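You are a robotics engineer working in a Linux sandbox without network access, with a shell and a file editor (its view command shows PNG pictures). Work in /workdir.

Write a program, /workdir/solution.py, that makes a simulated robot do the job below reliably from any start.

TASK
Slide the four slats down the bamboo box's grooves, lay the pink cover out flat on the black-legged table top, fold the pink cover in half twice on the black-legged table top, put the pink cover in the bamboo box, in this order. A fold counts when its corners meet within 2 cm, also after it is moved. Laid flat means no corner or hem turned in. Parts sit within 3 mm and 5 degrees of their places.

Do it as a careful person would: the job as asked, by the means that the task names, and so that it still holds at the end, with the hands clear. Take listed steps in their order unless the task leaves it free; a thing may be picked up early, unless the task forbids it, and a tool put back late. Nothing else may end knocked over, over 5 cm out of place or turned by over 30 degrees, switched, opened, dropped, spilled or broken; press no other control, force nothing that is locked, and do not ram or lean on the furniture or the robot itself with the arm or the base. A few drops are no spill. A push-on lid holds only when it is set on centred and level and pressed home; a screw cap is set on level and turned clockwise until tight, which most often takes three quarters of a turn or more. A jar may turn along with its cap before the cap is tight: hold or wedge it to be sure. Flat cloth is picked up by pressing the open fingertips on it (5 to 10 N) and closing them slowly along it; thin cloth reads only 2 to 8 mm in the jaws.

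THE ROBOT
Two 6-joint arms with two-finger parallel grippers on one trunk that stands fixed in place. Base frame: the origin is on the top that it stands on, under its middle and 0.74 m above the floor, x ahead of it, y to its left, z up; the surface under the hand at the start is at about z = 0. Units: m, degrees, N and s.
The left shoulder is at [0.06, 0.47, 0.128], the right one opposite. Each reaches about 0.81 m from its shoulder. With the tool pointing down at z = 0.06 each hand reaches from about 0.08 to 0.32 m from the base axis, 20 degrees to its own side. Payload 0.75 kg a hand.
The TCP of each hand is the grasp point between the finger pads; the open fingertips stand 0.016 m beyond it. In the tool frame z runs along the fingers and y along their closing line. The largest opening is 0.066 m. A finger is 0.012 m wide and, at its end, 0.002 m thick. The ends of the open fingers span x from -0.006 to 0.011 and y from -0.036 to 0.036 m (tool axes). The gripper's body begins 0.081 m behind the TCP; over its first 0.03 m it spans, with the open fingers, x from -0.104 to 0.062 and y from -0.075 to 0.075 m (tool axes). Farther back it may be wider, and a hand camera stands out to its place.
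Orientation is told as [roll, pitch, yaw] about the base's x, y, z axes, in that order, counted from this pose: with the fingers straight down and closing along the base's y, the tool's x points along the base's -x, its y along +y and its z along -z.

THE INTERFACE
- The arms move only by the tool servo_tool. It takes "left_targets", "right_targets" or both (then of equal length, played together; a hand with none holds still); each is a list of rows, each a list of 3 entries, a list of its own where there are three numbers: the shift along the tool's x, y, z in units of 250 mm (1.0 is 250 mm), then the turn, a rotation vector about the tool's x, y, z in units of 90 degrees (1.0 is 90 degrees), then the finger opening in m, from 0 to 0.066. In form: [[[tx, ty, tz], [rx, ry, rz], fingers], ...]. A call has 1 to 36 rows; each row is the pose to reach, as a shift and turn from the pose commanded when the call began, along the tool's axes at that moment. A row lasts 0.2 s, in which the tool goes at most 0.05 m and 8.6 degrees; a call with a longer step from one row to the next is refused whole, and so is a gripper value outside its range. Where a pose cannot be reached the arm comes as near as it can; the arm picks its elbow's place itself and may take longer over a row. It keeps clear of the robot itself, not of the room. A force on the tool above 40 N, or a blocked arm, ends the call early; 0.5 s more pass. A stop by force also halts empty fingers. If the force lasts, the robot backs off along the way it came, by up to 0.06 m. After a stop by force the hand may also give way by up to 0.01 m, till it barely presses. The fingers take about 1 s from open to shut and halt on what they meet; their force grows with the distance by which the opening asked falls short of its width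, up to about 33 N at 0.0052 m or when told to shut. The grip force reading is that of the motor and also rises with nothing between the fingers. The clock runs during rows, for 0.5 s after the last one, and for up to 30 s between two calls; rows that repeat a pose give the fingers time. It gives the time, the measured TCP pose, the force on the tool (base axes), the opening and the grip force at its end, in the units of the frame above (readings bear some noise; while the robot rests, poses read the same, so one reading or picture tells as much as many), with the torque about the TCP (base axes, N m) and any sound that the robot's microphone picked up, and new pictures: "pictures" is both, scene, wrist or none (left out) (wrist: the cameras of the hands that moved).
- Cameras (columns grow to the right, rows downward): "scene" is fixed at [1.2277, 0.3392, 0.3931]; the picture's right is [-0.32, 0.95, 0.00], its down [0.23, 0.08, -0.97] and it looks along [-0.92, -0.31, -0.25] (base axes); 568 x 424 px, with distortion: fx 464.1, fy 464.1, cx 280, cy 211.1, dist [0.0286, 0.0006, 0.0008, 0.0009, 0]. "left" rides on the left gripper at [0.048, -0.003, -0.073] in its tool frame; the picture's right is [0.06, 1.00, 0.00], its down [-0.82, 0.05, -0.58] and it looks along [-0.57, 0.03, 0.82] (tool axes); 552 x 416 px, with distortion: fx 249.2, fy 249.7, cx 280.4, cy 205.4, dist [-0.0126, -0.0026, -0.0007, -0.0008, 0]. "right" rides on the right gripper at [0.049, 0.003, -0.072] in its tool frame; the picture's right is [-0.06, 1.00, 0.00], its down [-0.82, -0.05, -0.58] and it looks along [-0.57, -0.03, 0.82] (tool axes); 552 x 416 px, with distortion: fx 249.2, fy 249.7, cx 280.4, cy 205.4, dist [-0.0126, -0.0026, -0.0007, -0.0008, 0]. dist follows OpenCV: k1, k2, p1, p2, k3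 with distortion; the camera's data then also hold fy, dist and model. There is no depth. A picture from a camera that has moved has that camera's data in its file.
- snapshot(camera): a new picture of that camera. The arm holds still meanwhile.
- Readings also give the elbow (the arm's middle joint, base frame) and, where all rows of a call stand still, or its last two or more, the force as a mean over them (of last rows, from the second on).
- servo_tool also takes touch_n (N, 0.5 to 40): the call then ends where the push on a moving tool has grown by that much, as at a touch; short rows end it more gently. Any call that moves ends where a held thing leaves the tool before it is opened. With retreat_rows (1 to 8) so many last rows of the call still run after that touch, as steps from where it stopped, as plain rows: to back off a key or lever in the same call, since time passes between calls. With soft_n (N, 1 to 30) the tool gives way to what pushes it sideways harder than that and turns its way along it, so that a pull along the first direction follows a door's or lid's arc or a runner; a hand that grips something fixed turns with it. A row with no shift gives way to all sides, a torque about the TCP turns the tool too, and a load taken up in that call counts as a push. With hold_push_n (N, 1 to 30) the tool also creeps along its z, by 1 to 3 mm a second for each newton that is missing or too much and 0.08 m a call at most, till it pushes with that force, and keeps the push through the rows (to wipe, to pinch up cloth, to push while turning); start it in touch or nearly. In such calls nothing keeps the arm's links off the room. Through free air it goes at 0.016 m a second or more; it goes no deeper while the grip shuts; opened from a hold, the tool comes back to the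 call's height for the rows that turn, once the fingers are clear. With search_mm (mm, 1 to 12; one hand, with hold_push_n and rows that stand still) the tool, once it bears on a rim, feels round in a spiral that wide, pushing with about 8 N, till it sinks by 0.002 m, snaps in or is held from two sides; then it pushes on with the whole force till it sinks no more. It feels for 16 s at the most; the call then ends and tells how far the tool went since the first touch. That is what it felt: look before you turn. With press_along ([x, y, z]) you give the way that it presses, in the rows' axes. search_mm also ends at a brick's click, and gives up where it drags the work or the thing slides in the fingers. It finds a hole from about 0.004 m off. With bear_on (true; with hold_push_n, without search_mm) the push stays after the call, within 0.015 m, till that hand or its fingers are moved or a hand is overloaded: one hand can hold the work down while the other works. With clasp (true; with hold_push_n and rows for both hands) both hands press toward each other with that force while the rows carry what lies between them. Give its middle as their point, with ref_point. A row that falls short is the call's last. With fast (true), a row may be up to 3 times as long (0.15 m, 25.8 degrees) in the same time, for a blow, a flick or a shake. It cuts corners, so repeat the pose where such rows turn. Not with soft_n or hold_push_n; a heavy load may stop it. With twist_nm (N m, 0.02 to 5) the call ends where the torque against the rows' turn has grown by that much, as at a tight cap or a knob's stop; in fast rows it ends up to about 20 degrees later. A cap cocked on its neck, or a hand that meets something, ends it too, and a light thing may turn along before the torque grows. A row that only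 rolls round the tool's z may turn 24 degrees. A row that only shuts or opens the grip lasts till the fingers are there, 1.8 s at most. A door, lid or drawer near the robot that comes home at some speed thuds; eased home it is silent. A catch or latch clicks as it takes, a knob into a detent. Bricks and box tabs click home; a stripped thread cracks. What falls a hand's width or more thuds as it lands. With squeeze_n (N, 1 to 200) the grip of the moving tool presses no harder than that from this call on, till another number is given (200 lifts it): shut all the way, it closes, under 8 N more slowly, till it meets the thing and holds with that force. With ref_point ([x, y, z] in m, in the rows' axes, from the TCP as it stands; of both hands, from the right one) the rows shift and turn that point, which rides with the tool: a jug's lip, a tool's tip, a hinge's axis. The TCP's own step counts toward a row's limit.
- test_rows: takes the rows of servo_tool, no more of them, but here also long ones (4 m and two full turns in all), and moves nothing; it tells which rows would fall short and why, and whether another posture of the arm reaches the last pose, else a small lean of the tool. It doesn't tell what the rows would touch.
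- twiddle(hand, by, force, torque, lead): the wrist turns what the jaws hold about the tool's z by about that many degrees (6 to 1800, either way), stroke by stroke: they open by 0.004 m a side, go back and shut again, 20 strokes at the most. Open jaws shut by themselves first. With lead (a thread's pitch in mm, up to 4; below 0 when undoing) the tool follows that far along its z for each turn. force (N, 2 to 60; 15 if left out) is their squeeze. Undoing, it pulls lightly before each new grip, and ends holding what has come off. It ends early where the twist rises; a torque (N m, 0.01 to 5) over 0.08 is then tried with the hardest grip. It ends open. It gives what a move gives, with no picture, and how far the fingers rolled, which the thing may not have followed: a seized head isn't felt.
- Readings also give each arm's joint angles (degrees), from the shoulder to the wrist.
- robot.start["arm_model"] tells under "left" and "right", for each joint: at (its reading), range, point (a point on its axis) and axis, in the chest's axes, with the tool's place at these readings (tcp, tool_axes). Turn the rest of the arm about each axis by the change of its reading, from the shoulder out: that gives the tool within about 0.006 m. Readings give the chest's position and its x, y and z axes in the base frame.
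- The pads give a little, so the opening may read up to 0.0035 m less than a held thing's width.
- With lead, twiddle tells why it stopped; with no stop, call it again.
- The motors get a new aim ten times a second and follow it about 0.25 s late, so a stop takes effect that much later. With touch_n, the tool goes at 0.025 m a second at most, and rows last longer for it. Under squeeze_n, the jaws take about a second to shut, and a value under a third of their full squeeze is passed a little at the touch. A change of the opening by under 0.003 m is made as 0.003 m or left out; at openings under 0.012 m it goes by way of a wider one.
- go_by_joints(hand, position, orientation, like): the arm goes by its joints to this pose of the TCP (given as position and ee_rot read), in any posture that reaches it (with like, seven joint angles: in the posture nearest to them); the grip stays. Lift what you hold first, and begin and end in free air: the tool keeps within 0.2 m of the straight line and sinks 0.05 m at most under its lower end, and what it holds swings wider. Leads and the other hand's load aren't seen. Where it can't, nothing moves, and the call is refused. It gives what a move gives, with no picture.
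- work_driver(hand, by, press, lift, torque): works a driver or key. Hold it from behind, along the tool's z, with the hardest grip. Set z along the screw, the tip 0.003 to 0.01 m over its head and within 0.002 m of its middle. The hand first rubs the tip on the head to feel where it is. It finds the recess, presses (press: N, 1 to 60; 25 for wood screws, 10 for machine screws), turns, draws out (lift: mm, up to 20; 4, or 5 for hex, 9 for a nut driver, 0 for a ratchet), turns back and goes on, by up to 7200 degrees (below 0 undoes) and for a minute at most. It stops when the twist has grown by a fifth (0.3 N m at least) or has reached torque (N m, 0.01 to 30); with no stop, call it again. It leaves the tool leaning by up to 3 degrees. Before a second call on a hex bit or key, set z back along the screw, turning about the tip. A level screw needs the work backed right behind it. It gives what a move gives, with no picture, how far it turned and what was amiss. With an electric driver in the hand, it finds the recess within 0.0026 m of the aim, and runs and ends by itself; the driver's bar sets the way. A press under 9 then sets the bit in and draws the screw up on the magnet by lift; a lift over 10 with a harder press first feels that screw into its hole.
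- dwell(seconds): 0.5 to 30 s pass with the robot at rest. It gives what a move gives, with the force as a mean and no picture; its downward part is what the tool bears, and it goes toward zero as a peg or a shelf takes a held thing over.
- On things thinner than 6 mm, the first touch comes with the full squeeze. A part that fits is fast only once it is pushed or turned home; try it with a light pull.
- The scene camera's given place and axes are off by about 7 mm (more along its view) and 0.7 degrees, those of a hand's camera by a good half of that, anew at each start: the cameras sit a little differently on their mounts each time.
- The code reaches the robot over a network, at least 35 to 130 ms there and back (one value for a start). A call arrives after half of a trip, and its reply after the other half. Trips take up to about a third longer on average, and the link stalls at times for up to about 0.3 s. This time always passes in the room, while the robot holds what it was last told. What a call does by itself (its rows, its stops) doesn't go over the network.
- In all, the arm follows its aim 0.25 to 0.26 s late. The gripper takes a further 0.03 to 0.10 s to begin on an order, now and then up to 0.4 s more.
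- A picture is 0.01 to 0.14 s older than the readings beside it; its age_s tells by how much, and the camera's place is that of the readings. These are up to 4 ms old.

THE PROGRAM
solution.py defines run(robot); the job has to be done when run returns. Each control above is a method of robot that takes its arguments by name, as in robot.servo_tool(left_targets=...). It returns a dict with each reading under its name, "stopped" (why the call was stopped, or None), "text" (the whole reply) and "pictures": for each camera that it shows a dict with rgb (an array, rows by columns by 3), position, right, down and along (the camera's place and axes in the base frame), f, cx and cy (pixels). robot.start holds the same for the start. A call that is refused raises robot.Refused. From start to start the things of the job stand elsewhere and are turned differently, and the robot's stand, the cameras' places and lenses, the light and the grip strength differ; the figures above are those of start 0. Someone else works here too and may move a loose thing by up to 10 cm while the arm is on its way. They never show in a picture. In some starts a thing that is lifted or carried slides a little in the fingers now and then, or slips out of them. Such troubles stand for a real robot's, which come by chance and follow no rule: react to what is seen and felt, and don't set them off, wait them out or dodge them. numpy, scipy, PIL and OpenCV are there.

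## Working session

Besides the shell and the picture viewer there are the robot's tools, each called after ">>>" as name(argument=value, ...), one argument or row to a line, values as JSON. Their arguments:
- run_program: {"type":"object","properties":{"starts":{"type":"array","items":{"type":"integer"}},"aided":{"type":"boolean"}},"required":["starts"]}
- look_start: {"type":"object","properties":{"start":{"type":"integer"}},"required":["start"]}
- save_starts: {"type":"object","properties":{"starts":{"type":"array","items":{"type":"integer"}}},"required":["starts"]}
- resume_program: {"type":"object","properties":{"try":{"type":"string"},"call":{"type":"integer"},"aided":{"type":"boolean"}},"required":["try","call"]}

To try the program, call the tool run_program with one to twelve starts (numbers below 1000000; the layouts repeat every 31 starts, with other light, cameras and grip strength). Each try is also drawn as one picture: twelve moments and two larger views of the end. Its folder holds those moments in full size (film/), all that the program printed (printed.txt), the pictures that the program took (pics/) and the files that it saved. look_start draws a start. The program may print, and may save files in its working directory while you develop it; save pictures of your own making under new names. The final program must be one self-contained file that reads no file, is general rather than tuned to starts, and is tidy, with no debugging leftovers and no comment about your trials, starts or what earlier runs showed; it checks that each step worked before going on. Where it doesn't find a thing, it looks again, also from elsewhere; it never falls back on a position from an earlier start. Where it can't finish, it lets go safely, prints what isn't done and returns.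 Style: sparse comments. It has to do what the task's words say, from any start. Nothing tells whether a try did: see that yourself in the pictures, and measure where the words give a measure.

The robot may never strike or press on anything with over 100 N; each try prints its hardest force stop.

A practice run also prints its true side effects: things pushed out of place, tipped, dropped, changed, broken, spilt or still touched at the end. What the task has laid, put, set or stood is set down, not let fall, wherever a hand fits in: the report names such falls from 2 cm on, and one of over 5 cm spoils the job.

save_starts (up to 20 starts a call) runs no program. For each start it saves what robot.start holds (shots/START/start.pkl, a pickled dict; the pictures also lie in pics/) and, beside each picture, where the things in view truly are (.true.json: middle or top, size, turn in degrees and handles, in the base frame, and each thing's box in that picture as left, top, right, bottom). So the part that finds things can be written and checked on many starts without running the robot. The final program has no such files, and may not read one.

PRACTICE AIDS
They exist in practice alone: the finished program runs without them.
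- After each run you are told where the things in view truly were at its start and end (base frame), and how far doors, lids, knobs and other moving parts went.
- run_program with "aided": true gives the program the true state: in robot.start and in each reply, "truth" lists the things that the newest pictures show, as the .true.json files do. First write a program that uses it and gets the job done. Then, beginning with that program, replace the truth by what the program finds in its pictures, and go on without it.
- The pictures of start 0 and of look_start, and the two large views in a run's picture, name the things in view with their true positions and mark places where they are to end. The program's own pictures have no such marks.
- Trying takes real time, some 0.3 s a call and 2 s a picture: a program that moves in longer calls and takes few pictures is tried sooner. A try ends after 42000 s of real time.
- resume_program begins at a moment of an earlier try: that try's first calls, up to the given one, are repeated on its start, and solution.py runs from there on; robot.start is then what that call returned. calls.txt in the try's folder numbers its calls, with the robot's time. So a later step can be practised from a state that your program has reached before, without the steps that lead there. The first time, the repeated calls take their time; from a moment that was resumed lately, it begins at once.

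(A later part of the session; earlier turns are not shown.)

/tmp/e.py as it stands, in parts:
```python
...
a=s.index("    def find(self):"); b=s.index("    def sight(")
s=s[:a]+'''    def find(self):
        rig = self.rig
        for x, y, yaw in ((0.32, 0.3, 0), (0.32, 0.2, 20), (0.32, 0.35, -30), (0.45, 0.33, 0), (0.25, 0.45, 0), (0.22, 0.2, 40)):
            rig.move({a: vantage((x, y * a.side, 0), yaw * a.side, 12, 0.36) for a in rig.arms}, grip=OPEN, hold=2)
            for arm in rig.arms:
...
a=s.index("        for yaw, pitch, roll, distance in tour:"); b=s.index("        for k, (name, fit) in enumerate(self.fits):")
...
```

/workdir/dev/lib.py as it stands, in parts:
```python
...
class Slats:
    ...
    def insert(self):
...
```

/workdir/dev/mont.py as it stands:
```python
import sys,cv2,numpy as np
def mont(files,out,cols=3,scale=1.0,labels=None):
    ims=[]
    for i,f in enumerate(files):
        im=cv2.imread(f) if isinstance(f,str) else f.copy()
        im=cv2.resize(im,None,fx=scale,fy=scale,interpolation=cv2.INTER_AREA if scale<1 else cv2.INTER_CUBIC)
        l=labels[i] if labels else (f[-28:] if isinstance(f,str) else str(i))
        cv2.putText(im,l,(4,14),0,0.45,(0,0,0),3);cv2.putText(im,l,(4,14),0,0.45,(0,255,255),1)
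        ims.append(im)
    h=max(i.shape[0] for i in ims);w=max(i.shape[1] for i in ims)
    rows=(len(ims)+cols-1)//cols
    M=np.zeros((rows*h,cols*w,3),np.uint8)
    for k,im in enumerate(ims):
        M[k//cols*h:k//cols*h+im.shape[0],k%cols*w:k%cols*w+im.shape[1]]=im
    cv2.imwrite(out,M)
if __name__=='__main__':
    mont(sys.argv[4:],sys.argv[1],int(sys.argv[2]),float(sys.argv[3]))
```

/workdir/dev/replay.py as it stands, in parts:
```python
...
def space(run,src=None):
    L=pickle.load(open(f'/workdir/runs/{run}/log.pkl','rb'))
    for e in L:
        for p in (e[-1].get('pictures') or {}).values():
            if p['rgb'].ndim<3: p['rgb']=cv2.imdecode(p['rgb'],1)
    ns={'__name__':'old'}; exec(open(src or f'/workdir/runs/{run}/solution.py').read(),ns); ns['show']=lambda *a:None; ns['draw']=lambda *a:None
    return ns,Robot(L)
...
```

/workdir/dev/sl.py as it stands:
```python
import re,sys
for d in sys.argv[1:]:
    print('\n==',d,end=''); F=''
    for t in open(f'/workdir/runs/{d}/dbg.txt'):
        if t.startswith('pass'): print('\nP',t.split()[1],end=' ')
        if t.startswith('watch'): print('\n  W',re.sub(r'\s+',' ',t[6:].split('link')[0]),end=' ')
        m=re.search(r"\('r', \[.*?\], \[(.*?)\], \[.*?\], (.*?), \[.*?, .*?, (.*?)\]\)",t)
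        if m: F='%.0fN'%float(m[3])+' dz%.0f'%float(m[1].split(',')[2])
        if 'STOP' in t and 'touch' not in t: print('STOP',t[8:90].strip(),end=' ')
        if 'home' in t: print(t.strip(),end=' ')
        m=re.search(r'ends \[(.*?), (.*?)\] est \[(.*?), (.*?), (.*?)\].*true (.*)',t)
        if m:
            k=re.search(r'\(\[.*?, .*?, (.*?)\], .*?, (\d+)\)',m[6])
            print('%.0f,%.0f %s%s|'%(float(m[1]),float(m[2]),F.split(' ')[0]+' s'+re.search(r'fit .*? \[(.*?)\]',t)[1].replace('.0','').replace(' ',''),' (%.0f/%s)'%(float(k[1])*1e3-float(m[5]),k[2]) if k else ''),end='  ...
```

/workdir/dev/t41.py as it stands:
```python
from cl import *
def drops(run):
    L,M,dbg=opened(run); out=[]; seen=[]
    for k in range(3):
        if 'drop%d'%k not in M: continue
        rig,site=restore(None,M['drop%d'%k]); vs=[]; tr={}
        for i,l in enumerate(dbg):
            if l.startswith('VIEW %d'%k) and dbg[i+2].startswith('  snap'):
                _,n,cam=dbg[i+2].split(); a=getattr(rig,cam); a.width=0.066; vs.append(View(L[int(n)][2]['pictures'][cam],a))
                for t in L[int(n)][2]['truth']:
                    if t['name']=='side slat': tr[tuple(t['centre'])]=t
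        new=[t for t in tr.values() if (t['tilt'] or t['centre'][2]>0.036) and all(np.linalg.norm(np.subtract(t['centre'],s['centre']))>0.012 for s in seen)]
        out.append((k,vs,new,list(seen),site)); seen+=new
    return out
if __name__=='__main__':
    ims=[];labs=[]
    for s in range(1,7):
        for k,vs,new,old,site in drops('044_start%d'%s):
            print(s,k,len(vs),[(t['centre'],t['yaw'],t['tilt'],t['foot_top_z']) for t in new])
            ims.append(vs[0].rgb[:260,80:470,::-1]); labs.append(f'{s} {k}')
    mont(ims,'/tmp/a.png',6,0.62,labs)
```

>>> run_program(
  starts=[1,2,3,4,5,7],
  aided=true,
)

```text
start 1: the program ran to its end; ended at 724 s after 405 calls; force stops 0; side effects: none; picture: runs/046_start1/film.png
truly, at the start (base frame, m): side slat middle [0.386, 0.354, 0.034], turned -4.0 degrees; side slat middle [0.383, 0.304, 0.034], turned -4.0 degrees; side slat middle [0.379, 0.254, 0.034], turned -4.0 degrees; side slat middle [0.376, 0.204, 0.034], turned -4.0 degrees; pink cover middle [0.355, -0.059, 0.021], its own corners [[0.281, 0.054, 0.04], [0.318, -0.106, 0.003], [0.369, -0.193, 0.003], [0.449, 0.079, 0.01]], 32% lying open; black-legged table top top [0.29, -0.05, 0.0], turned -90.0 degrees; bamboo box top [0.305, -0.4, 0.009], turned 0.0 degrees; bamboo box middle [0.305, -0.4, 0.031], turned -90.0 degrees; yellow t-shirt middle [0.594, -0.5, 0.035], its own corners (two of the hem, then the upper outer ends) [[0.513, -0.495, 0.002], [0.589, -0.477, 0.001], [0.61, -0.598, 0.001], [0.533, -0.427, 0.003]], the middle of its top edge [0.686, -0.552, 0.002], 17% lying open; slat insert middle [0.381, 0.279, 0.012], turned -94.0 degrees
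truly, at the end (base frame, m): side slat middle [0.386, 0.354, 0.034], turned -4.0 degrees; side slat middle [0.289, -0.126, 0.003], turned 112.0 degrees; side slat middle [0.432, -0.403, 0.035], turned -90.0 degrees; side slat middle [0.306, -0.527, 0.035], turned 180.0 degrees; pink cover middle [0.355, -0.063, 0.019], its own corners [[0.287, 0.08, 0.012], [0.336, -0.097, 0.003], [0.388, -0.221, 0.003], [0.45, 0.078, 0.01]], 35% lying open; black-legged table top top [0.29, -0.05, 0.0], turned -90.0 degrees; bamboo box top [0.307, -0.402, 0.009], turned 0.0 degrees; slat insert middle [0.381, 0.279, 0.012], turned -94.0 degrees; bamboo box middle [0.307, -0.402, 0.031], turned -90.0 degrees
aise Failed('a fallen slat could not be picked up again')
<run_path>.Failed: a fallen slat could not be picked up again

start 2: the program ran to its end; ended at 991 s after 443 calls; force stops 0; side effects: cb side0 is still touched; cb side2 was dropped, not set down; cb side3 was dropped, not set down; cb side1 was dropped, not set down; picture: runs/046_start2/film.png
truly, at the start (base frame, m): side slat middle [0.296, 0.347, 0.034], turned 19.0 degrees; side slat middle [0.313, 0.3, 0.034], turned 19.0 degrees; side slat middle [0.329, 0.252, 0.034], turned 19.0 degrees; side slat middle [0.345, 0.205, 0.034], turned 19.0 degrees; pink cover middle [0.355, -0.059, 0.021], its own corners [[0.281, 0.054, 0.04], [0.318, -0.106, 0.003], [0.369, -0.193, 0.003], [0.449, 0.079, 0.01]], 32% lying open; black-legged table top top [0.29, -0.05, 0.0], turned -90.0 degrees; bamboo box top [0.305, -0.4, 0.009], turned 0.0 degrees; slat insert middle [0.321, 0.276, 0.012], turned -71.0 degrees; bamboo box middle [0.305, -0.4, 0.031], turned -90.0 degrees; yellow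 t-shirt middle [0.594, -0.5, 0.035], its own corners (two of the hem, then the upper outer ends) [[0.513, -0.495, 0.002], [0.589, -0.477, 0.001], [0.61, -0.598, 0.001], [0.533, -0.427, 0.003]], the middle of its top edge [0.686, -0.552, 0.002], 17% lying open
truly, at the end (base frame, m): side slat middle [0.291, -0.278, 0.103], turned -179.0 degrees; side slat middle [0.179, -0.4, 0.035], turned 91.0 degrees; side slat middle [0.43, -0.397, 0.035], turned -90.0 degrees; side slat middle [0.306, -0.523, 0.035], turned -179.0 degrees; pink cover middle [0.354, -0.058, 0.019], its own corners [[0.279, 0.08, 0.005], [0.318, -0.106, 0.003], [0.369, -0.194, 0.003], [0.449, 0.079, 0.01]], 33% lying open; bamboo box top [0.305, -0.398, 0.009], turned 1.0 degrees; bamboo box middle [0.305, -0.398, 0.031], turned -89.0 degrees; yellow t-shirt middle [0.594, -0.5, 0.035], its own corners (two of the hem, then the upper outer ends) [[0.513, -0.495, 0.002], [0.589, -0.477, 0.001], [0.61, -0.598, 0.001], [0.533, -0.427, 0.003]], the middle of its top edge [0.686, -0.552, 0.002], 17% lying open
insert
    raise Failed('a slat would not go down its grooves')
<run_path>.Failed: a slat would not go down its grooves

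start 3: the program ran to its end; ended at 454 s after 250 calls; force stops 0; side effects: cb side3 is still touched; picture: runs/046_start3/film.png
truly, at the start (base frame, m): side slat middle [0.319, 0.346, 0.034], turned -3.0 degrees; side slat middle [0.317, 0.296, 0.034], turned -3.0 degrees; side slat middle [0.314, 0.246, 0.034], turned -3.0 degrees; side slat middle [0.312, 0.196, 0.034], turned -3.0 degrees; pink cover middle [0.355, -0.059, 0.021], its own corners [[0.281, 0.054, 0.04], [0.318, -0.106, 0.003], [0.369, -0.193, 0.003], [0.449, 0.079, 0.01]], 32% lying open; black-legged table top top [0.29, -0.05, 0.0], turned -90.0 degrees; bamboo box top [0.305, -0.4, 0.009], turned 0.0 degrees; slat insert middle [0.316, 0.271, 0.012], turned -93.0 degrees; bamboo box middle [0.305, -0.4, 0.031], turned -90.0 degrees; yellow t-shirt middle [0.594, -0.5, 0.035], its own corners (two of the hem, then the upper outer ends) [[0.513, -0.495, 0.002], [0.589, -0.477, 0.001], [0.61, -0.598, 0.001], [0.533, -0.427, 0.003]], the middle of its top edge [0.686, -0.552, 0.002], 17% lying open
truly, at the end (base frame, m): side slat middle [0.319, 0.346, 0.034], turned -3.0 degrees; side slat middle [0.317, 0.296, 0.034], turned -3.0 degrees; side slat middle [0.314, 0.246, 0.034], turned -3.0 degrees; side slat middle [0.321, -0.54, 0.104], turned 175.0 degrees; pink cover middle [0.355, -0.059, 0.021], its own corners [[0.281, 0.054, 0.04], [0.318, -0.106, 0.003], [0.369, -0.193, 0.003], [0.449, 0.079, 0.01]], 32% lying open; bamboo box top [0.312, -0.411, 0.009], turned -5.0 degrees; bamboo box middle [0.312, -0.411, 0.031], turned -95.0 degrees; yellow t-shirt middle [0.594, -0.5, 0.035], its own corners (two of the hem, then the upper outer ends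) [[0.513, -0.495, 0.002], [0.589, -0.477, 0.001], [0.61, -0.598, 0.001], [0.533, -0.427, 0.003]], the middle of its top edge [0.686, -0.552, 0.002], 17% lying open; slotted jig middle [0.64, -0.78, -0.04], turned 180.0 degrees; slat insert middle [0.316, 0.271, 0.012], turned -93.0 degrees
insert
    raise Failed('a slat would not go down its grooves')
<run_path>.Failed: a slat would not go down its grooves

start 4: the program ran to its end; ended at 431 s after 239 calls; force stops 0; side effects: none; picture: runs/046_start4/film.png
truly, at the start (base frame, m): side slat middle [0.367, 0.349, 0.034], turned -6.0 degrees; side slat middle [0.361, 0.299, 0.034], turned -6.0 degrees; side slat middle [0.356, 0.249, 0.034], turned -6.0 degrees; side slat middle [0.351, 0.2, 0.034], turned -6.0 degrees; pink cover middle [0.355, -0.059, 0.021], its own corners [[0.281, 0.054, 0.04], [0.318, -0.106, 0.003], [0.369, -0.193, 0.003], [0.449, 0.079, 0.01]], 32% lying open; black-legged table top top [0.29, -0.05, 0.0], turned -90.0 degrees; bamboo box top [0.305, -0.4, 0.009], turned 0.0 degrees; slat insert middle [0.359, 0.274, 0.012], turned -96.0 degrees; bamboo box middle [0.305, -0.4, 0.031], turned -90.0 degrees; yellow t-shirt middle [0.594, -0.5, 0.035], its own corners (two of the hem, then the upper outer ends) [[0.513, -0.495, 0.002], [0.589, -0.477, 0.001], [0.61, -0.598, 0.001], [0.533, -0.427, 0.003]], the middle of its top edge [0.686, -0.552, 0.002], 17% lying open
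truly, at the end (base frame, m): side slat middle [0.367, 0.383, 0.034], turned -10.0 degrees; side slat middle [0.358, 0.334, 0.034], turned -10.0 degrees; side slat middle [0.432, -0.398, 0.061], turned -91.0 degrees; side slat middle [0.306, -0.525, 0.035], turned 180.0 degrees; pink cover middle [0.354, -0.059, 0.02], its own corners [[0.281, 0.056, 0.039], [0.318, -0.106, 0.003], [0.369, -0.194, 0.003], [0.449, 0.079, 0.01]], 32% lying open; bamboo box top [0.307, -0.4, 0.009], turned 0.0 degrees; bamboo box middle [0.307, -0.4, 0.031], turned -90.0 degrees; slat insert middle [0.353, 0.31, 0.012], turned -100.0 degrees; yellow t-shirt middle [0.594, -0.5, 0.035], its own corners (two of the hem, then the upper outer ends) [[0.513, -0.495, 0.002], [0.589, -0.477, 0.001], [0.61, -0.598, 0.001], [0.533, -0.427, 0.003]], the middle of its top edge [0.686, -0.552, 0.002], 17% lying open
 raise Failed('a slat has fallen and was not found again')
<run_path>.Failed: a slat has fallen and was not found again

start 5: the program ran to its end; ended at 867 s after 464 calls; force stops 0; side effects: none; picture: runs/046_start5/film.png
truly, at the start (base frame, m): side slat middle [0.361, 0.353, 0.034], turned -9.0 degrees; side slat middle [0.353, 0.304, 0.034], turned -9.0 degrees; side slat middle [0.344, 0.254, 0.034], turned -9.0 degrees; side slat middle [0.336, 0.205, 0.034], turned -9.0 degrees; pink cover middle [0.355, -0.059, 0.021], its own corners [[0.281, 0.054, 0.04], [0.318, -0.106, 0.003], [0.369, -0.193, 0.003], [0.449, 0.079, 0.01]], 32% lying open; bamboo box top [0.305, -0.4, 0.009], turned 0.0 degrees; slat insert middle [0.348, 0.279, 0.012], turned -99.0 degrees; bamboo box middle [0.305, -0.4, 0.031], turned -90.0 degrees; yellow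 t-shirt middle [0.594, -0.5, 0.035], its own corners (two of the hem, then the upper outer ends) [[0.513, -0.495, 0.002], [0.589, -0.477, 0.001], [0.61, -0.598, 0.001], [0.533, -0.427, 0.003]], the middle of its top edge [0.686, -0.552, 0.002], 17% lying open
truly, at the end (base frame, m): side slat middle [0.301, -0.271, 0.035], turned -179.0 degrees; side slat middle [0.428, -0.393, 0.035], turned 91.0 degrees; side slat middle [0.178, -0.398, 0.035], turned 91.0 degrees; side slat middle [0.305, -0.52, 0.035], turned -179.0 degrees; pink cover middle [0.355, -0.059, 0.019], its own corners [[0.28, 0.075, 0.004], [0.319, -0.106, 0.003], [0.374, -0.2, 0.003], [0.449, 0.079, 0.01]], 34% lying open; bamboo box top [0.303, -0.396, 0.009], turned 1.0 degrees; bamboo box middle [0.303, -0.396, 0.031], turned -89.0 degrees; yellow t-shirt middle [0.594, -0.5, 0.035], its own corners (two of the hem, then the upper outer ends) [[0.513, -0.495, 0.002], [0.589, -0.477, 0.001], [0.61, -0.598, 0.001], [0.533, -0.427, 0.003]], the middle of its top edge [0.686, -0.552, 0.002], 17% lying open

start 7: the program ran to its end; ended at 744 s after 387 calls; force stops 0; side effects: cb floor was pushed out of place; picture: runs/046_start7/film.png
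truly, at the start (base frame, m): side slat middle [0.324, 0.357, 0.034], turned -5.0 degrees; side slat middle [0.32, 0.308, 0.034], turned -5.0 degrees; side slat middle [0.316, 0.258, 0.034], turned -5.0 degrees; side slat middle [0.312, 0.208, 0.034], turned -5.0 degrees; pink cover middle [0.355, -0.059, 0.021], its own corners [[0.281, 0.054, 0.04], [0.318, -0.106, 0.003], [0.369, -0.193, 0.003], [0.449, 0.079, 0.01]], 32% lying open; bamboo box top [0.305, -0.4, 0.009], turned 0.0 degrees; bamboo box middle [0.305, -0.4, 0.031], turned -90.0 degrees; yellow t-shirt middle [0.594, -0.5, 0.035], its own corners (two of the hem, then the upper outer ends) [[0.513, -0.495, 0.002], [0.589, -0.477, 0.001], [0.61, -0.598, 0.001], [0.533, -0.427, 0.003]], the middle of its top edge [0.686, -0.552, 0.002], 17% lying open; slat insert middle [0.318, 0.283, 0.012], turned -95.0 degrees
truly, at the end (base frame, m): side slat middle [0.372, -0.414, 0.035], turned 178.0 degrees; side slat middle [0.236, -0.507, 0.035], turned 82.0 degrees; side slat middle [0.484, -0.543, 0.035], turned -98.0 degrees; side slat middle [0.342, -0.648, 0.035], turned -8.0 degrees; pink cover middle [0.355, -0.06, 0.02], its own corners [[0.281, 0.054, 0.04], [0.319, -0.106, 0.003], [0.374, -0.199, 0.003], [0.449, 0.079, 0.01]], 33% lying open; bamboo box top [0.36, -0.524, 0.009], turned -8.0 degrees; bamboo box middle [0.36, -0.524, 0.031], turned -98.0 degrees; yellow t-shirt middle [0.596, -0.501, 0.035], its own corners (two of the hem, then the upper outer ends) [[0.516, -0.498, 0.002], [0.59, -0.478, 0.001], [0.61, -0.599, 0.001], [0.533, -0.428, 0.004]], the middle of its top edge [0.686, -0.552, 0.002], 16% lying open
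A slat may not be fully home.
```

```bash
cd /workdir && cat > dev/rl.sh <<'E'
#!/bin/bash
cd /workdir; for r in "$@"; do echo "== $r"; grep -E '^(PLAN|DROP|STRAY|CLOSE|GRIPS|PICK|SLIPPED|pass|search|   drift|   home|  STOP)' runs/$r/dbg.txt | grep -v 'changed by as much' | sed 's/np.float64//g; s/, /,/g; s/^GRIPS \[(\([^)]*)[^)]*)\).*/G \1/' | cut -c1-110 | tr '\n' '|' | sed 's/|PLAN/\nPLAN/g; s/  */ /g'; echo; done
E
chmod +x dev/rl.sh; dev/rl.sh 046_start{1,2,3,4,7}
```

```text
== 046_start1
PLAN 3|pass 0.88 194 [-1.1,1.1,-1.7] [ 1.37 -0.3 0.09]|DROP right [327.9,-531.7,111.3] 0.0|SLIPPED [0.0659,0.0]|CLOSE [0.77 0.78 0.18 0.28] [305.5,-531.0,63.0] [([-4.5,-6.0,1.0],-0.5,12,13)]|G (-19.7),'r',0.03,(-0.02)|PICK right 0.0051| drift [0.2,0.9] [-0.1]| home [-0.0,-0.1] 0.85 150
PLAN 1|DROP left [301.5,21.0,175.9] 0.0|SLIPPED [0.0,0.0659]|CLOSE [0.78 0.62 0.92] [326.3,91.9,26.9] [([3.3,-4.1,1.9],-1.1,85,89)]|CLOSE [0.84 0.8 0.94 0.86] [327.5,91.9,24.2] [([4.5,-4.1,-0.8],-0.8,87,89)]|G (-18.9),'l',0.066,(0.05)|PICK left 0.051|pass 0.88 194 [-1.7,-0.0,-0.3] [ 3. -0.55 0.17]| drift [-2.4,2.8] [0.8]| home [5.7,2.9] 0.6 154| home [0.4,2.1] 0.63 147
PLAN 2|pass 0.93 194 [-3.1,0.7,3.2] [ 1.62 -0.33 0.18]|DROP right [180.1,-386.4,111.6] 0.0|SLIPPED [0.0301,0.0]|CLOSE [0.86 0.44 0.07 0.21] [255.9,-147.1,4.0] [([-1.1,-7.1,1.0],1.6,84,90)]|STRAY 2 [0.13 0.97] [257.5,-144.7,12.9]|CLOSE [0.97 0.96 0.95 0.99] [257.4,-145.1,6.0] [([0.4,-5.1,3.0],-0.4,83,90)]|G (-15.8),'r',0.066,(0.05)|PICK right 0.0|SLIPPED [0.0659,0.0]|CLOSE [0.85 0.89 0.71 0.75] [275.5,-139.2,5.5] [([0.5,-7.2,2.5],-0.5,86,90)]|G (-18.9),'r',0.066,(0.05)|PICK right 0.0|SLIPPED [0.0659,0.0]|CLOSE [0.72 0.54 0.66 0.82] [283.0,-135.8,17.4] [([-6.0,-9.8,14.4],-1.2,45,90)]|G (-13.7),'r',0.03,(-0.02)|PICK right 0.0|SLIPPED [0.0301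,0.0]| STOP ['right hand out of reach,approached as far as the arm can: row 9 (row 9: joint 5 at its end (1 is at t|CLOSE [0.62 0.57 0.83 0.85] [280.5,-137.1,21.6] [([-8.5,-11.1,18.6],-0.6,36,90)]|G (-15.7),'r',0.03,(-0.02)| STOP ['right hand out of reach,approached as far as the arm can: row 11 (row 11: joint 5 at its end (1 is at|PICK right 0.0|SLIPPED [0.0301,0.0]| STOP ['right hand out of reach,approached as far as the arm can: row 9 (row 9: joint 5 at its end (1 is at t|CLOSE [0.58 0.47 0.8 0.76] [276.4,-137.9,23.9] [([-12.6,-11.9,20.9],-0.6,26,90)]|G (-17.5),'r',0.03,(-0.02)|PICK left 0.0|SLIPPED [0.0,0.0301]|CLOSE [0.43 0.31 0.78 0.71] [272.7,-133.9,24.5] [([-16.3,-7.9,21.5],-1.3,22,90)]|CLOSE [0.55 0.51 0.77 0.78] [276.7,-139.7,23.7] [([-12.3,-13.7,20.7],-0.5,24,90)]|G (-17.7),'r',0.03,(-0.02)|PICK right 0.0|SLIPPED [0.0301,0.0]|CLOSE [0.57 0.43 0.78 0.74] [276.0,-139.7,24.2] [([-13.0,-13.7,21.2],-0.6,23,90)]|G (-17.9),'r',0.03,(-0.02)|PICK right 0.0|SLIPPED [0.0301,0.0]|
== 046_start2
PLAN 0|DROP left [303.3,22.1,175.3] 0.0|SLIPPED [0.0,0.0659]|CLOSE [0.57 0.56 0.85] [337.0,114.6,6.6] [([5.0,3.6,3.6],0.6,86,90)]|CLOSE [0.32 0.93 0.94 0.76] [334.3,111.8,2.9] [([2.3,0.8,-0.1],0.6,88,90)]|G (-18.9),'l',0.066,(0.05)|PICK left 0.0511|pass 0.9 194 [1.9,-0.7,0.5] [-3.29 0.46 -0.72]| drift [0.9,-0.0] [0.3]| home [-0.2,-0.1] 0.76 150
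PLAN 1|DROP left [301.0,20.8,175.2] 0.0|SLIPPED [0.0,0.0659]|CLOSE [0.42 0.71 0.92] [277.4,78.6,20.9] [([6.4,1.6,-0.1],-0.3,80,80)]|G (-19.0),'l',0.066,(0.05)|PICK left 0.0511|pass 0.86 194 [-1.6,-0.2,0.8] [-0.98 0.48 0.47]| drift [-4.5,-1.5] [0.4]| home [-2.7,2.0] 0.61 111
PLAN 2|pass 0.9 194 [-0.2,0.8,0.5] [ 1.46 -0.61 -0.03]|DROP right [188.0,-379.6,116.2] 0.0|SLIPPED [0.03,0.0]|CLOSE [0.86 0.38 0.07 0.08] [267.9,-135.6,30.0] [([6.9,-0.6,4.0],0.4,3,0)]|STRAY 2 [0. 0.82] [259.2,-140.4,65.4]|CLOSE [0.89 0.73 0.83 0.85] [266.7,-134.4,29.1] [([5.7,0.6,3.1],0.6,1,0)]|G (-19.5),'r',0.03,(-0.02)|PICK right 0.0048| drift [-0.1,1.1] [-0.3]| home [0.2,1.6] 0.91 146
PLAN 3|pass 0.9 194 [-1.6,1.3,1.2] [ 1.74 -0.85 -0.24]|search box 0.43 0.34 [179.1,-154.7,2.7]|DROP right [330.9,-274.9,109.8] 0.0048|SLIPPED [0.0659,0.0048]|CLOSE [0.58 0.65 0.09 0.67] [323.3,-271.6,65.4] []|G (-19.5),'r',0.03,(-0.02)|PICK right 0.0052|search box 0.38 0.31 [179.6,-211.3,-8.3]|search box 0.42 0.34 [202.3,-182.5,1.2]|search box 0.42 0.33 [192.7,-256.2,1.0]|search box 0.42 0.34 [239.0,-212.3,-2.0]|search box 0.48 0.42 [130.0,-477.2,2.6]|search box 0.46 0.43 [122.2,-478.3,3.0]|search box 0.42 0.32 [210.9,-178.0,-1.3]|search box 0.44 0.38 [168.3,-238.2,-3.2]|search box 0.49 0.51 [131.6,-478.0,1.5]|search box 0.48 0.45 [119.4,-480.3,3.6]|search box 0.48 0.41 [72.0,-501.0,-7.3]|search box 0.41 0.32 [192.2,-275.9,-9.5]|search box 0.43 0.37 [239.9,-220.3,-5.0]|search box 0.49 0.5 [134.8,-478.1,-0.1]|search box 0.49 0.49 [121.0,-481.3,-1.9]|search box 0.48 0.38 [107.9,-452.5,9.0]|search box 0.3 0.31 [168.0,-164.6,5.2]|search box 0.44 0.37 [185.4,-193.6,1.7]|search box 0.5 0.43 [121.1,-477.0,-2.2]|search box 0.49 0.37 [82.1,-520.1,-13.2]|search box 0.49 0.4 [150.3,-177.5,-2.0]|search box 0.37 0.34 [177.4,-169.4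,-7.2]|search box 0.42 0.34 [259.7,-252.6,-7.4]|search box 0.42 0.32 [192.1,-266.7,-7.9]|search box 0.44 0.32 [250.4,-236.5,-6.5]|search box 0.49 0.38 [152.9,-179.3,-2.0]|search box 0.48 0.39 [190.8,-185.3,3.8]|search box 0.43 0.33 [188.0,-191.3,1.5]|search box 0.43 0.32 [181.9,-189.2,3.1]|search box 0.5 0.47 [137.8,-489.8,-1.8]|search box 0.5 0.37 [180.1,-146.2,8.2]|search box 0.49 0.37 [180.9,-162.1,7.1]|
== 046_start3
PLAN 3|pass 0.91 194 [0.5,0.9,1.4] [ 1.05 -0.8 -0.37]|DROP right [325.0,-524.3,107.5] 0.0048|SLIPPED [0.066,0.0048]|CLOSE [0. 0. 0. 0.] [-48.2,-59.2,66.4] [([-362.2,-305.2,32.4],63.5,24,0)]|STRAY 2 [0. 0.] [37.4,-29.4,55.1]|STRAY 4 [ 0. -0. 0.74 0. ] [329.6,-693.8,27.0]|CLOSE [0.48 0.41 0. 0.49] [309.3,-518.2,57.4] [([-0.7,6.8,-4.6],0.6,12,13)]|CLOSE [0. 0. 0. 0.] [-70.2,-37.2,75.2] [([-384.2,-283.2,41.2],73.1,82,0)]|G (-19.6),'r',0.03,(-0.02)|PICK right 0.0053|
== 046_start4
PLAN 2|pass 0.89 194 [0.1,0.7,2.4] [ 0.89 -0.23 0.31]|DROP right [322.7,-523.6,113.2] 0.0|SLIPPED [0.03,0.0]|CLOSE [0.82 0.46 0. 0. ] [269.5,-165.5,10.1] [([1.5,1.5,2.1],-1.9,85,89)]|CLOSE [0.75 0.95 0.5 0.93] [267.6,-167.3,8.9] [([-0.4,-0.3,0.9],0.3,88,89)]|G (-19.0),'r',0.066,(0.05)|PICK right 0.051|pass 0.9 194 [2.8,1.7,-1.0] [ 2.29 0.24 -1.46]|pass 0.45 194 [2.0,1.8,-11.3] [-0.3 -6.72 0.99]|pass 0.81 194 [0.7,1.9,7.1] [ 1.23 4.42 -0.2 ]| drift [-0.2,-0.5] [-0.1]| home [0.1,-0.0] 0.9 150
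PLAN 3|search rack 0.29 0.9 [-8.4,36.5,-0.4]|pass 0.82 194 [-2.6,2.0,2.5] [ 0.7 -0.02 0.06]|DROP right [432.1,-378.3,108.9] 0.0|SLIPPED [0.0659,0.0]|CLOSE [0. 0. 0. 0.] [11.8,-12.1,52.3] [([-346.2,-346.1,18.3],61.0,64,0)]|STRAY 2 [0. 0.33] [439.4,-400.4,53.2]|STRAY 4 [0. 0.32 0.76 0. ] [434.9,-402.5,56.8]|CLOSE [0. 0. 0. 0.] [22.4,31.8,58.6] [([-335.6,-302.2,24.6],52.2,38,0)]|STRAY 6 [0. 0.51 0.49 0. 0. 0.23] [435.4,-403.5,70.8]|CLOSE [0. 0. 0. 0.] [-19.7,-22.3,52.7] [([-377.7,-356.3,18.7],38.3,36,0)]|STRAY 8 [0. 0.34 0.69 0. 0. 0.23 0. 0.41] [438.6,-398.2,63.9]|CLOSE [0. 0. 0. 0.] [-23.9,-11.0,76.2] [([-381.9,-345.0,42.2],44.2,35,0)]|STRAY 10 [0. 0.29 0.73 0. 0. 0.13 0. 0.34 0. 0.7 ] [439.8,-399.6,59.7]|CLOSE [0. 0. 0. 0.] [22.1,-33.6,45.8] [([-335.9,-367.6,11.8],35.4,76,0)]|
== 046_start7
PLAN 3|pass 0.92 194 [0.1,1.1,3.1] [ 0.55 -0.49 -0.24]|DROP right [325.2,-522.7,110.8] 0.005|SLIPPED [0.0659,0.005]|CLOSE [0.69 0.16 0.46 0.8 ] [298.5,-522.7,69.9] [([-7.5,1.3,0.9],-0.5,9,8)]|G (-19.8),'r',0.03,(-0.02)|PICK right 0.005| drift [1.6,-1.3] [0.1]| home [-1.0,-3.6] 0.84 75
PLAN 2|pass 0.88 194 [-1.1,1.0,1.7] [ 0.69 -0.47 -0.36]|DROP right [424.6,-378.2,114.2] 0.0|SLIPPED [0.0301,0.0]|CLOSE [0.72 0.41 0.03 0.29] [286.8,-176.2,10.6] [([-2.2,-0.2,2.6],0.3,83,89)]|STRAY 2 [0. 0.92] [277.6,-179.4,46.1]|CLOSE [0.93 0.96 0.92 0.97] [287.3,-176.0,10.1] [([-1.7,-0.0,2.1],-0.0,84,89)]|G (-19.0),'r',0.066,(0.05)|PICK right 0.0515|pass 0.87 194 [-4.1,2.7,-6.1] [-4.97 0.2 -2.49]|pass 0.71 194 [-1.1,1.4,2.4] [ 0.7 3.59 -0.27]| drift [2.7,1.2] [0.4]| home [1.2,1.3] 0.75 146
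PLAN 1|search rack 0.4 0.73 [-22.7,57.3,-0.5]|DROP left [298.7,23.1,178.4] 0.0|SLIPPED [0.0,0.0659]|CLOSE [0.19 0.55 0.79] [307.8,184.8,13.2] [([-1.2,1.8,5.2],0.5,82,87)]|CLOSE [0.94 0.96 0.96 0.96] [305.0,183.8,8.7] [([-4.0,0.8,0.7],-0.8,89,87)]|G (-18.8),'l',0.066,(0.05)|PICK left 0.0511|pass 0.88 194 [-1.2,-0.9,0.6] [-2.81 0.35 -0.52]| drift [0.6,1.3] [-0.5]| home [-1.3,3.1] 0.78 130
PLAN 0|DROP left [301.8,22.0,177.0] 0.0|SLIPPED [0.0,0.0659]|CLOSE [0. 0.46 0.21] [308.8,235.2,58.0] [([-4.2,-10.8,31.0],1.0,33,90)]|STRAY 2 [0.92 0. ] [317.2,255.6,62.8]|CLOSE [0.85 0.97 0.94 0.9 ] [310.1,246.9,27.6] [([-2.9,0.9,0.6],-0.4,90,90)]|G (-18.9),'l',0.066,(0.05)|PICK left 0.0511|pass 0.88 194 [0.0,-0.8,1.3] [-0.92 -0.54 -0.19]|search box 0.46 0.35 [196.8,-197.4,0.0]|search box 0.43 0.36 [191.5,-197.2,1.7]|search box 0.47 0.58 [160.0,-497.9,-0.4]| STOP ['the right wrist leant on something,up to 43 N','stops so far: 1','stopped in row 15 (right hand): the|search box 0.42 0.61 [-112.9,360.4,-1.4]|search box 0.49 0.51 [-4.6,4.3,-1.2]| drift [4.0,-8.4] [2.8]| home [16.0,3.5] 0.55 160| home [16.4,3.3] 0.57 161| home [16.6,3.6] 0.56 161|
```

```bash
cd /workdir && grep -E '^(sight|search|  snap)' runs/046_start7/dbg.txt | tail -42 | head -24 | cut -c1-100; ls runs/046_start7/d_*box.png | tail -14 | tr '\n' ' '; grep -h '^sight left box' runs/04[56]_start*/dbg.txt runs/039*/dbg.txt | awk '{print int($6*20)/20}' | sort | uniq -c
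```

```text
sight left rack 0.92 300 0.92 [0.0, -0.2, -0.4] [ 0.06 -0.04 -0.  ]
  snap 315 left
  snap 317 left
  snap 319 left
  snap 322 left
  snap 323 right
  snap 326 left
  snap 328 left
  snap 330 left
  snap 332 left
  snap 335 right
sight right box 0.86 587 0.66 [-0.0, -0.2, 0.3] [ 0.11 -0.22  0.01]
  snap 343 scene
  snap 347 right
  snap 356 right
  snap 357 left
search box 0.46 0.35 [196.8, -197.4, 0.0]
sight left box 0.46 1123 0.46 [1.2, 2.5, 2.6] [-0.64 -0.53  0.46]
  snap 360 left
search box 0.43 0.36 [191.5, -197.2, 1.7]
sight left box 0.43 1117 0.43 [0.7, -1.6, 0.1] [-0.14 -0.29 -0.24]
  snap 362 left
search box 0.47 0.58 [160.0, -497.9, -0.4]
sight left box 0.58 1072 0.58 [160.0, -497.9, -0.4] [-0.18  0.84 -2.14]
runs/046_start7/d_299_box.png runs/046_start7/d_301_box.png runs/046_start7/d_336_box.png runs/046_start7/d_358_box.png runs/046_start7/d_361_box.png runs/046_start7/d_363_box.png runs/046_start7/d_365_box.png runs/046_start7/d_367_box.png runs/046_start7/d_369_box.png runs/046_start7/d_371_box.png runs/046_start7/d_373_box.png runs/046_start7/d_377_box.png runs/046_start7/d_381_box.png runs/046_start7/d_385_box.png       1 0.3
      4 0.35
     21 0.4
     42 0.45
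     55 0.5
     24 0.55
     15 0.6
     75 0.65
    165 0.7
    286 0.75
     50 0.8
```

```bash
cd /workdir && python3 dev/mont.py /tmp/a.png 2 1.2 runs/046_start7/d_{358,361,363}_box.png $(ls runs/046_start2/d_*_box.png | tail -5 | head -1)
```

```text
(no output)
```

View /tmp/a.png

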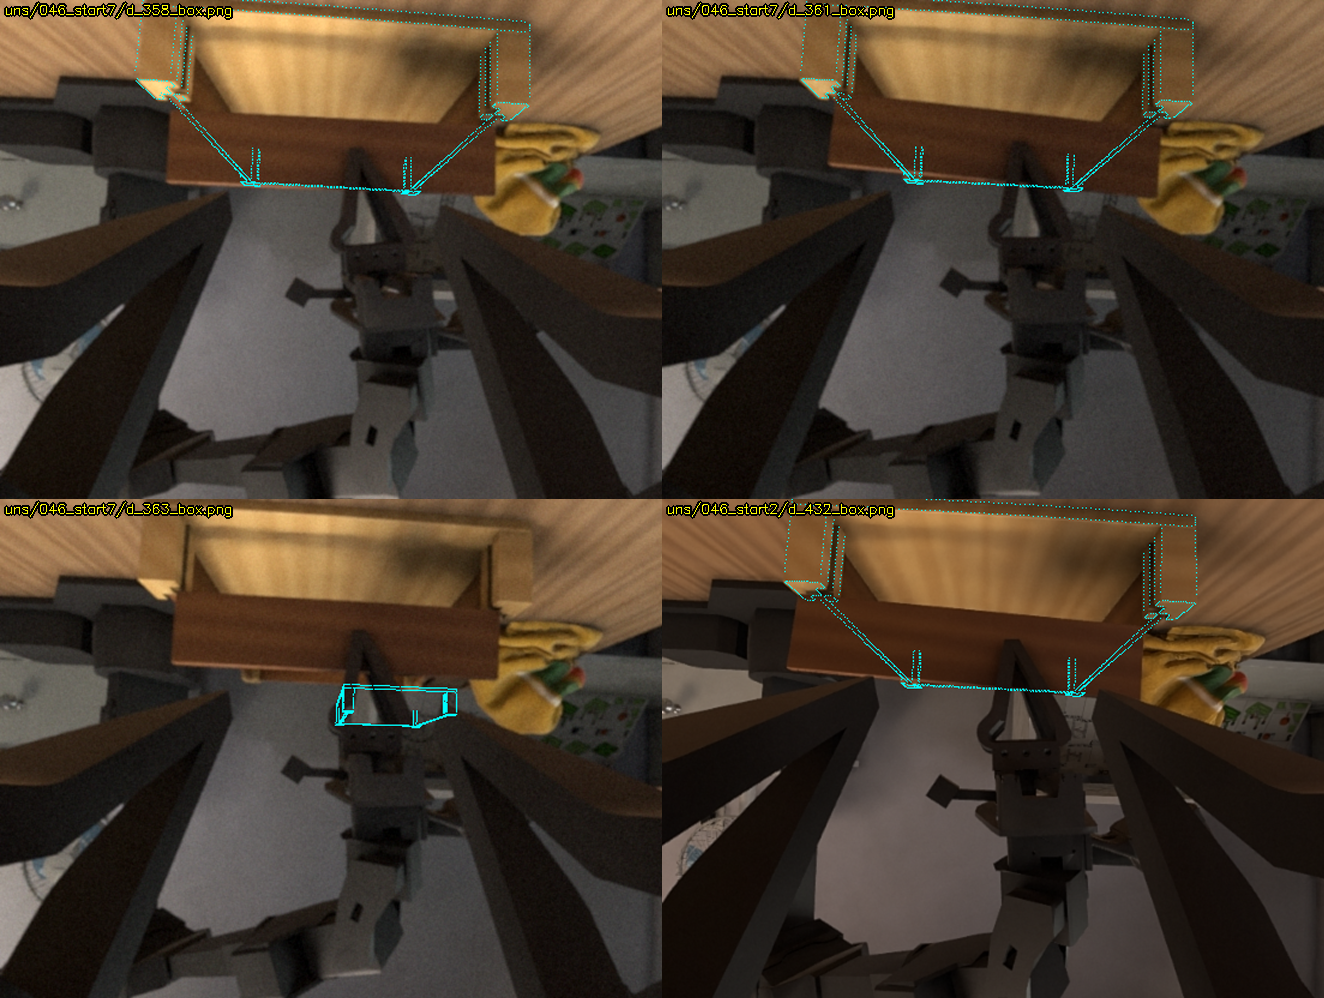

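```bash
cd /workdir && python3 dev/sl.py 046_start3 | cut -c1-1200; grep '^own' runs/046_start3/dbg.txt; python3 - <<'E'
import glob,cv2,sys
sys.path.insert(0,'dev'); from mont import mont
fs=sorted(glob.glob('runs/046_start3/d_*stray.png'))[:2]+sorted(glob.glob('runs/046_start4/d_*stray.png'))[2:3]+sorted(glob.glob('runs/046_start1/d_*stray.png'))[4:6]
mont(fs,'/tmp/a.png',1,0.75)
E
```

```text
== 046_start3
P 0.91 17,16 2N s-0,0 (0/0)| -8,42 2N s3,12 (-0/12)| -4,25 3N s3,16 (-0/7)| -5,3 5N s4,16.5 (0/2)| -6,4 4N s5,18 (-1/2)| -7,2 3N s6,20 (0/2)| -9,3 7N s7,23 (-0/2)| 5,24 -2N s6,7 (1/4)| 6,16 -3N s6,7 (1/2)| -6,4 0N s6,7 (1/2)| -11,4 -1N s7,10.5 (1/3)| -14,3 -1N s7,14.5 (1/4)| -14,4 0N s8,19 (0/4)| 2,29 -2N s7,6.5 (1/6)| 5,16 -2N s7,6.5 (0/2)| -7,4 0N s6,6.5 (1/3)| -10,3 -1N s7,9.5 (1/3)| -12,4 -1N s8,13.5 (0/4)| -15,3 -2N s8,18 (1/4)| -22,51 -1N s8,18 (6/18)| 5,16 -2N s8,18 (0/3)| -4,6 -0N s8,18 (1/2)| -10,4 0N s9,21.5 (0/3)| -13,3 -2N s9,25 (0/4)| -14,3 -2N s10,29 (0/4)| -15,4 -1N s11,33.5 (-0/4)| 8,22 -1N s8,3.5 (1/3)| 6,17 -1N s8,3.5 (1/2)| -5,4 0N s7,3 (1/2)| -12,4 -1N s8,6.5 (1/3)| -13,3 -1N s9,10.5 (1/4)| -16,3 0N s9,15 (1/5)| -8,43 -2N s9,12.5 (4/12)| 6,18 -1N s9,12.5 (0/3)| -7,3 1N s9,12.5 (1/2)| -11,3 -0N s9,15.5 (1/3)| -12,2 -1N s10,19 (1/3)| -12,4 0N s11,23 (0/3)| -15,3 -2N s11,27.5 (0/4)| -1,31 -2N s9,7.5 (2/7)| 6,16 -2N s9,7.5 (0/2)| -6,4 -0N s9,7.5 (-0/2)| -12,3 -1N s9,11 (1/3)| -13,4 -2N s10,15 (1/4)| -15,4 -0N s11,19.5 (1/4)| 1,30 -3N s9,7 (2/7)| 6,17 -2N s9,7 (1/2)| -6,4 1N s9,7 (0/2)| -12,4 -1N s10,10.5 (1/3)| -14,3 -1N s10,14.5 (1/4)| -14,4 -0N s11,18.5 (0/4)| 
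own 0.86 74 [-0.0, -0.0, 0.0] [ 0.    0.   -0.18]
own 0.61 84 [0.0, 0.4, -0.0] [ 0.   -0.   -0.48]
```

View /tmp/a.png

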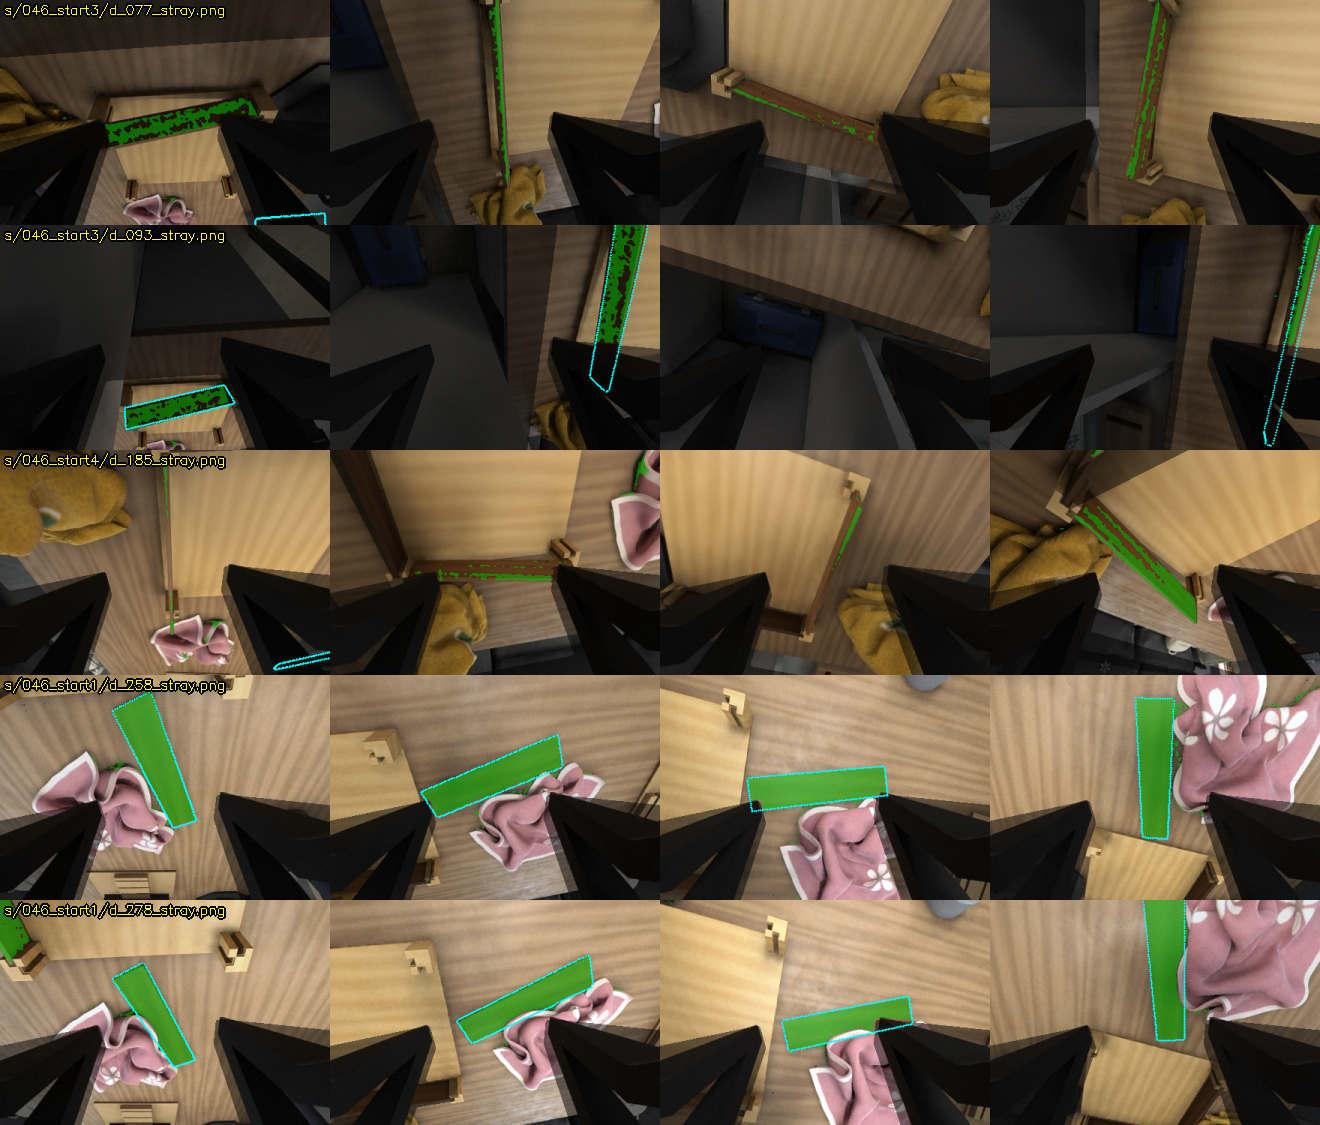

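```bash
cd /workdir && cat dev/t43.py dev/replay.py | head -70; grep -n "snap\|CLOSE" runs/046_start3/dbg.txt | sed -n '/CLOSE/,$p' | head -3; grep "snap\|CLOSE" runs/046_start3/dbg.txt | grep -B4 CLOSE | head -5;  grep "snap\|CLOSE" runs/046_start4/dbg.txt | grep -B4 CLOSE | sed -n '11,16p'
```

```text
from t41 import *
def vis(S):
    out=[]
    for v,m in zip(S.views,S.maps):
        im=v.rgb[...,::-1].copy(); im[m>0.5]=im[m>0.5]//2+[0,100,0]; im[np.abs(m)<0.05]//=2
        for u in v.pixels(carry(S.T,slat_shape(v,S.T).P)): cv2.circle(im,tuple(u.round().astype(int).tolist()),1,(255,255,0),-1)
        out.append(im[:300])
    return out
def err(T,t):
    return r1((T[:3,3]-t['centre'])*1e3), round(wrap(heading(T[:3,0])-t['yaw'],180),1), round(abs(wrap(math.degrees(math.acos(T[2,2])),180))), round(abs(wrap(t['tilt'],180)))
if __name__=='__main__':
    ims=[]
    for s in (1,2,3,4,6):
        k,vs,new,old,site=drops('044_start%d'%s)[2]; t0=time.time(); S=Stray(vs,site); print(s,S.support.round(2),r1(S.T[:3,3]*1e3),[err(S.T,t) for t in new],round(time.time()-t0,1)); ims+=vis(S)
    mont(ims[:12],'/tmp/a.png',4,0.55,['']*12)
"""Exact replay of a run with that run's own code; hooks can be patched into the namespace."""
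import pickle, cv2, numpy as np, os
class Done(BaseException): pass
class Robot:
    class Refused(Exception): pass
    def __init__(s,L): s.L=L; s.i=0; s.start=L[0][2]
    def __getattr__(s,n):
        def f(**kw):
            s.i+=1
            if s.i>=len(s.L): raise Done()
            assert s.L[s.i][0]==n,(s.i,n,s.L[s.i][0]); return s.L[s.i][2]
        return f
def space(run,src=None):
    L=pickle.load(open(f'/workdir/runs/{run}/log.pkl','rb'))
    for e in L:
        for p in (e[-1].get('pictures') or {}).values():
            if p['rgb'].ndim<3: p['rgb']=cv2.imdecode(p['rgb'],1)
    ns={'__name__':'old'}; exec(open(src or f'/workdir/runs/{run}/solution.py').read(),ns); ns['show']=lambda *a:None; ns['draw']=lambda *a:None
    return ns,Robot(L)
def go(ns,robot):
    try: ns['_run'](ns['_Rec'](robot))
    except (Done,ns['Failed']): pass
def cal(a): return (a.offsets.copy(),a.base.copy(),a.mount.copy())
116:CLOSE [0. 0. 0. 0.] [-48.2, -59.2, 66.4] [([-362.2, -305.2, 32.4], 63.5, 24, 0)]
119:  snap 78 left
120:  snap 79 right
  snap 69 right
  snap 71 right
  snap 73 right
  snap 75 right
CLOSE [0. 0. 0. 0.] [-48.2, -59.2, 66.4] [([-362.2, -305.2, 32.4], 63.5, 24, 0)]
--
  snap 177 right
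  snap 179 right
  snap 181 right
  snap 183 right
CLOSE [0. 0. 0. 0.] [11.8, -12.1, 52.3] [([-346.2, -346.1, 18.3], 61.0, 64, 0)]
```

```bash
cd /workdir && nproc && cat > dev/t45.py <<'E'
import sys,pickle,os,copy
sys.path.insert(0,'/workdir/dev'); from replay import *
def grab(run):
    os.makedirs('/tmp/w',exist_ok=True); os.chdir('/tmp/w')
    ns,robot=space(run); out=[]
    def seen(S,rig,site):
        out.append(dict(run=run,T=S.T,support=S.support,truth=ns['truth']('side slat'),places=dict(site.places),walls=list(site.walls),slots=list(site.slots),
            views=[{k:v for k,v in w.__dict__.items() if k not in('arm','image')} for w in S.views]))
    ns['stray_seen']=seen; ns['mark']=lambda *a,**k:None
    go(ns,robot); return out
if __name__=='__main__':
    from multiprocessing import Pool
    runs=[f'045_start{s}' for s in (1,2,4,6)]+[f'046_start{s}' for s in (1,2,3,4,5,7)]
    res=sum(Pool(min(10,os.cpu_count())).map(grab,runs),[])
    pickle.dump(res,open('/workdir/dev/strays.pkl','wb')); print(len(res))
E
time OMP_NUM_THREADS=1 python3 dev/t45.py
```

```text
2
A slat may not be fully home.
58
real	6m32.472s
user	12m12.983s
sys	0m19.520s
```

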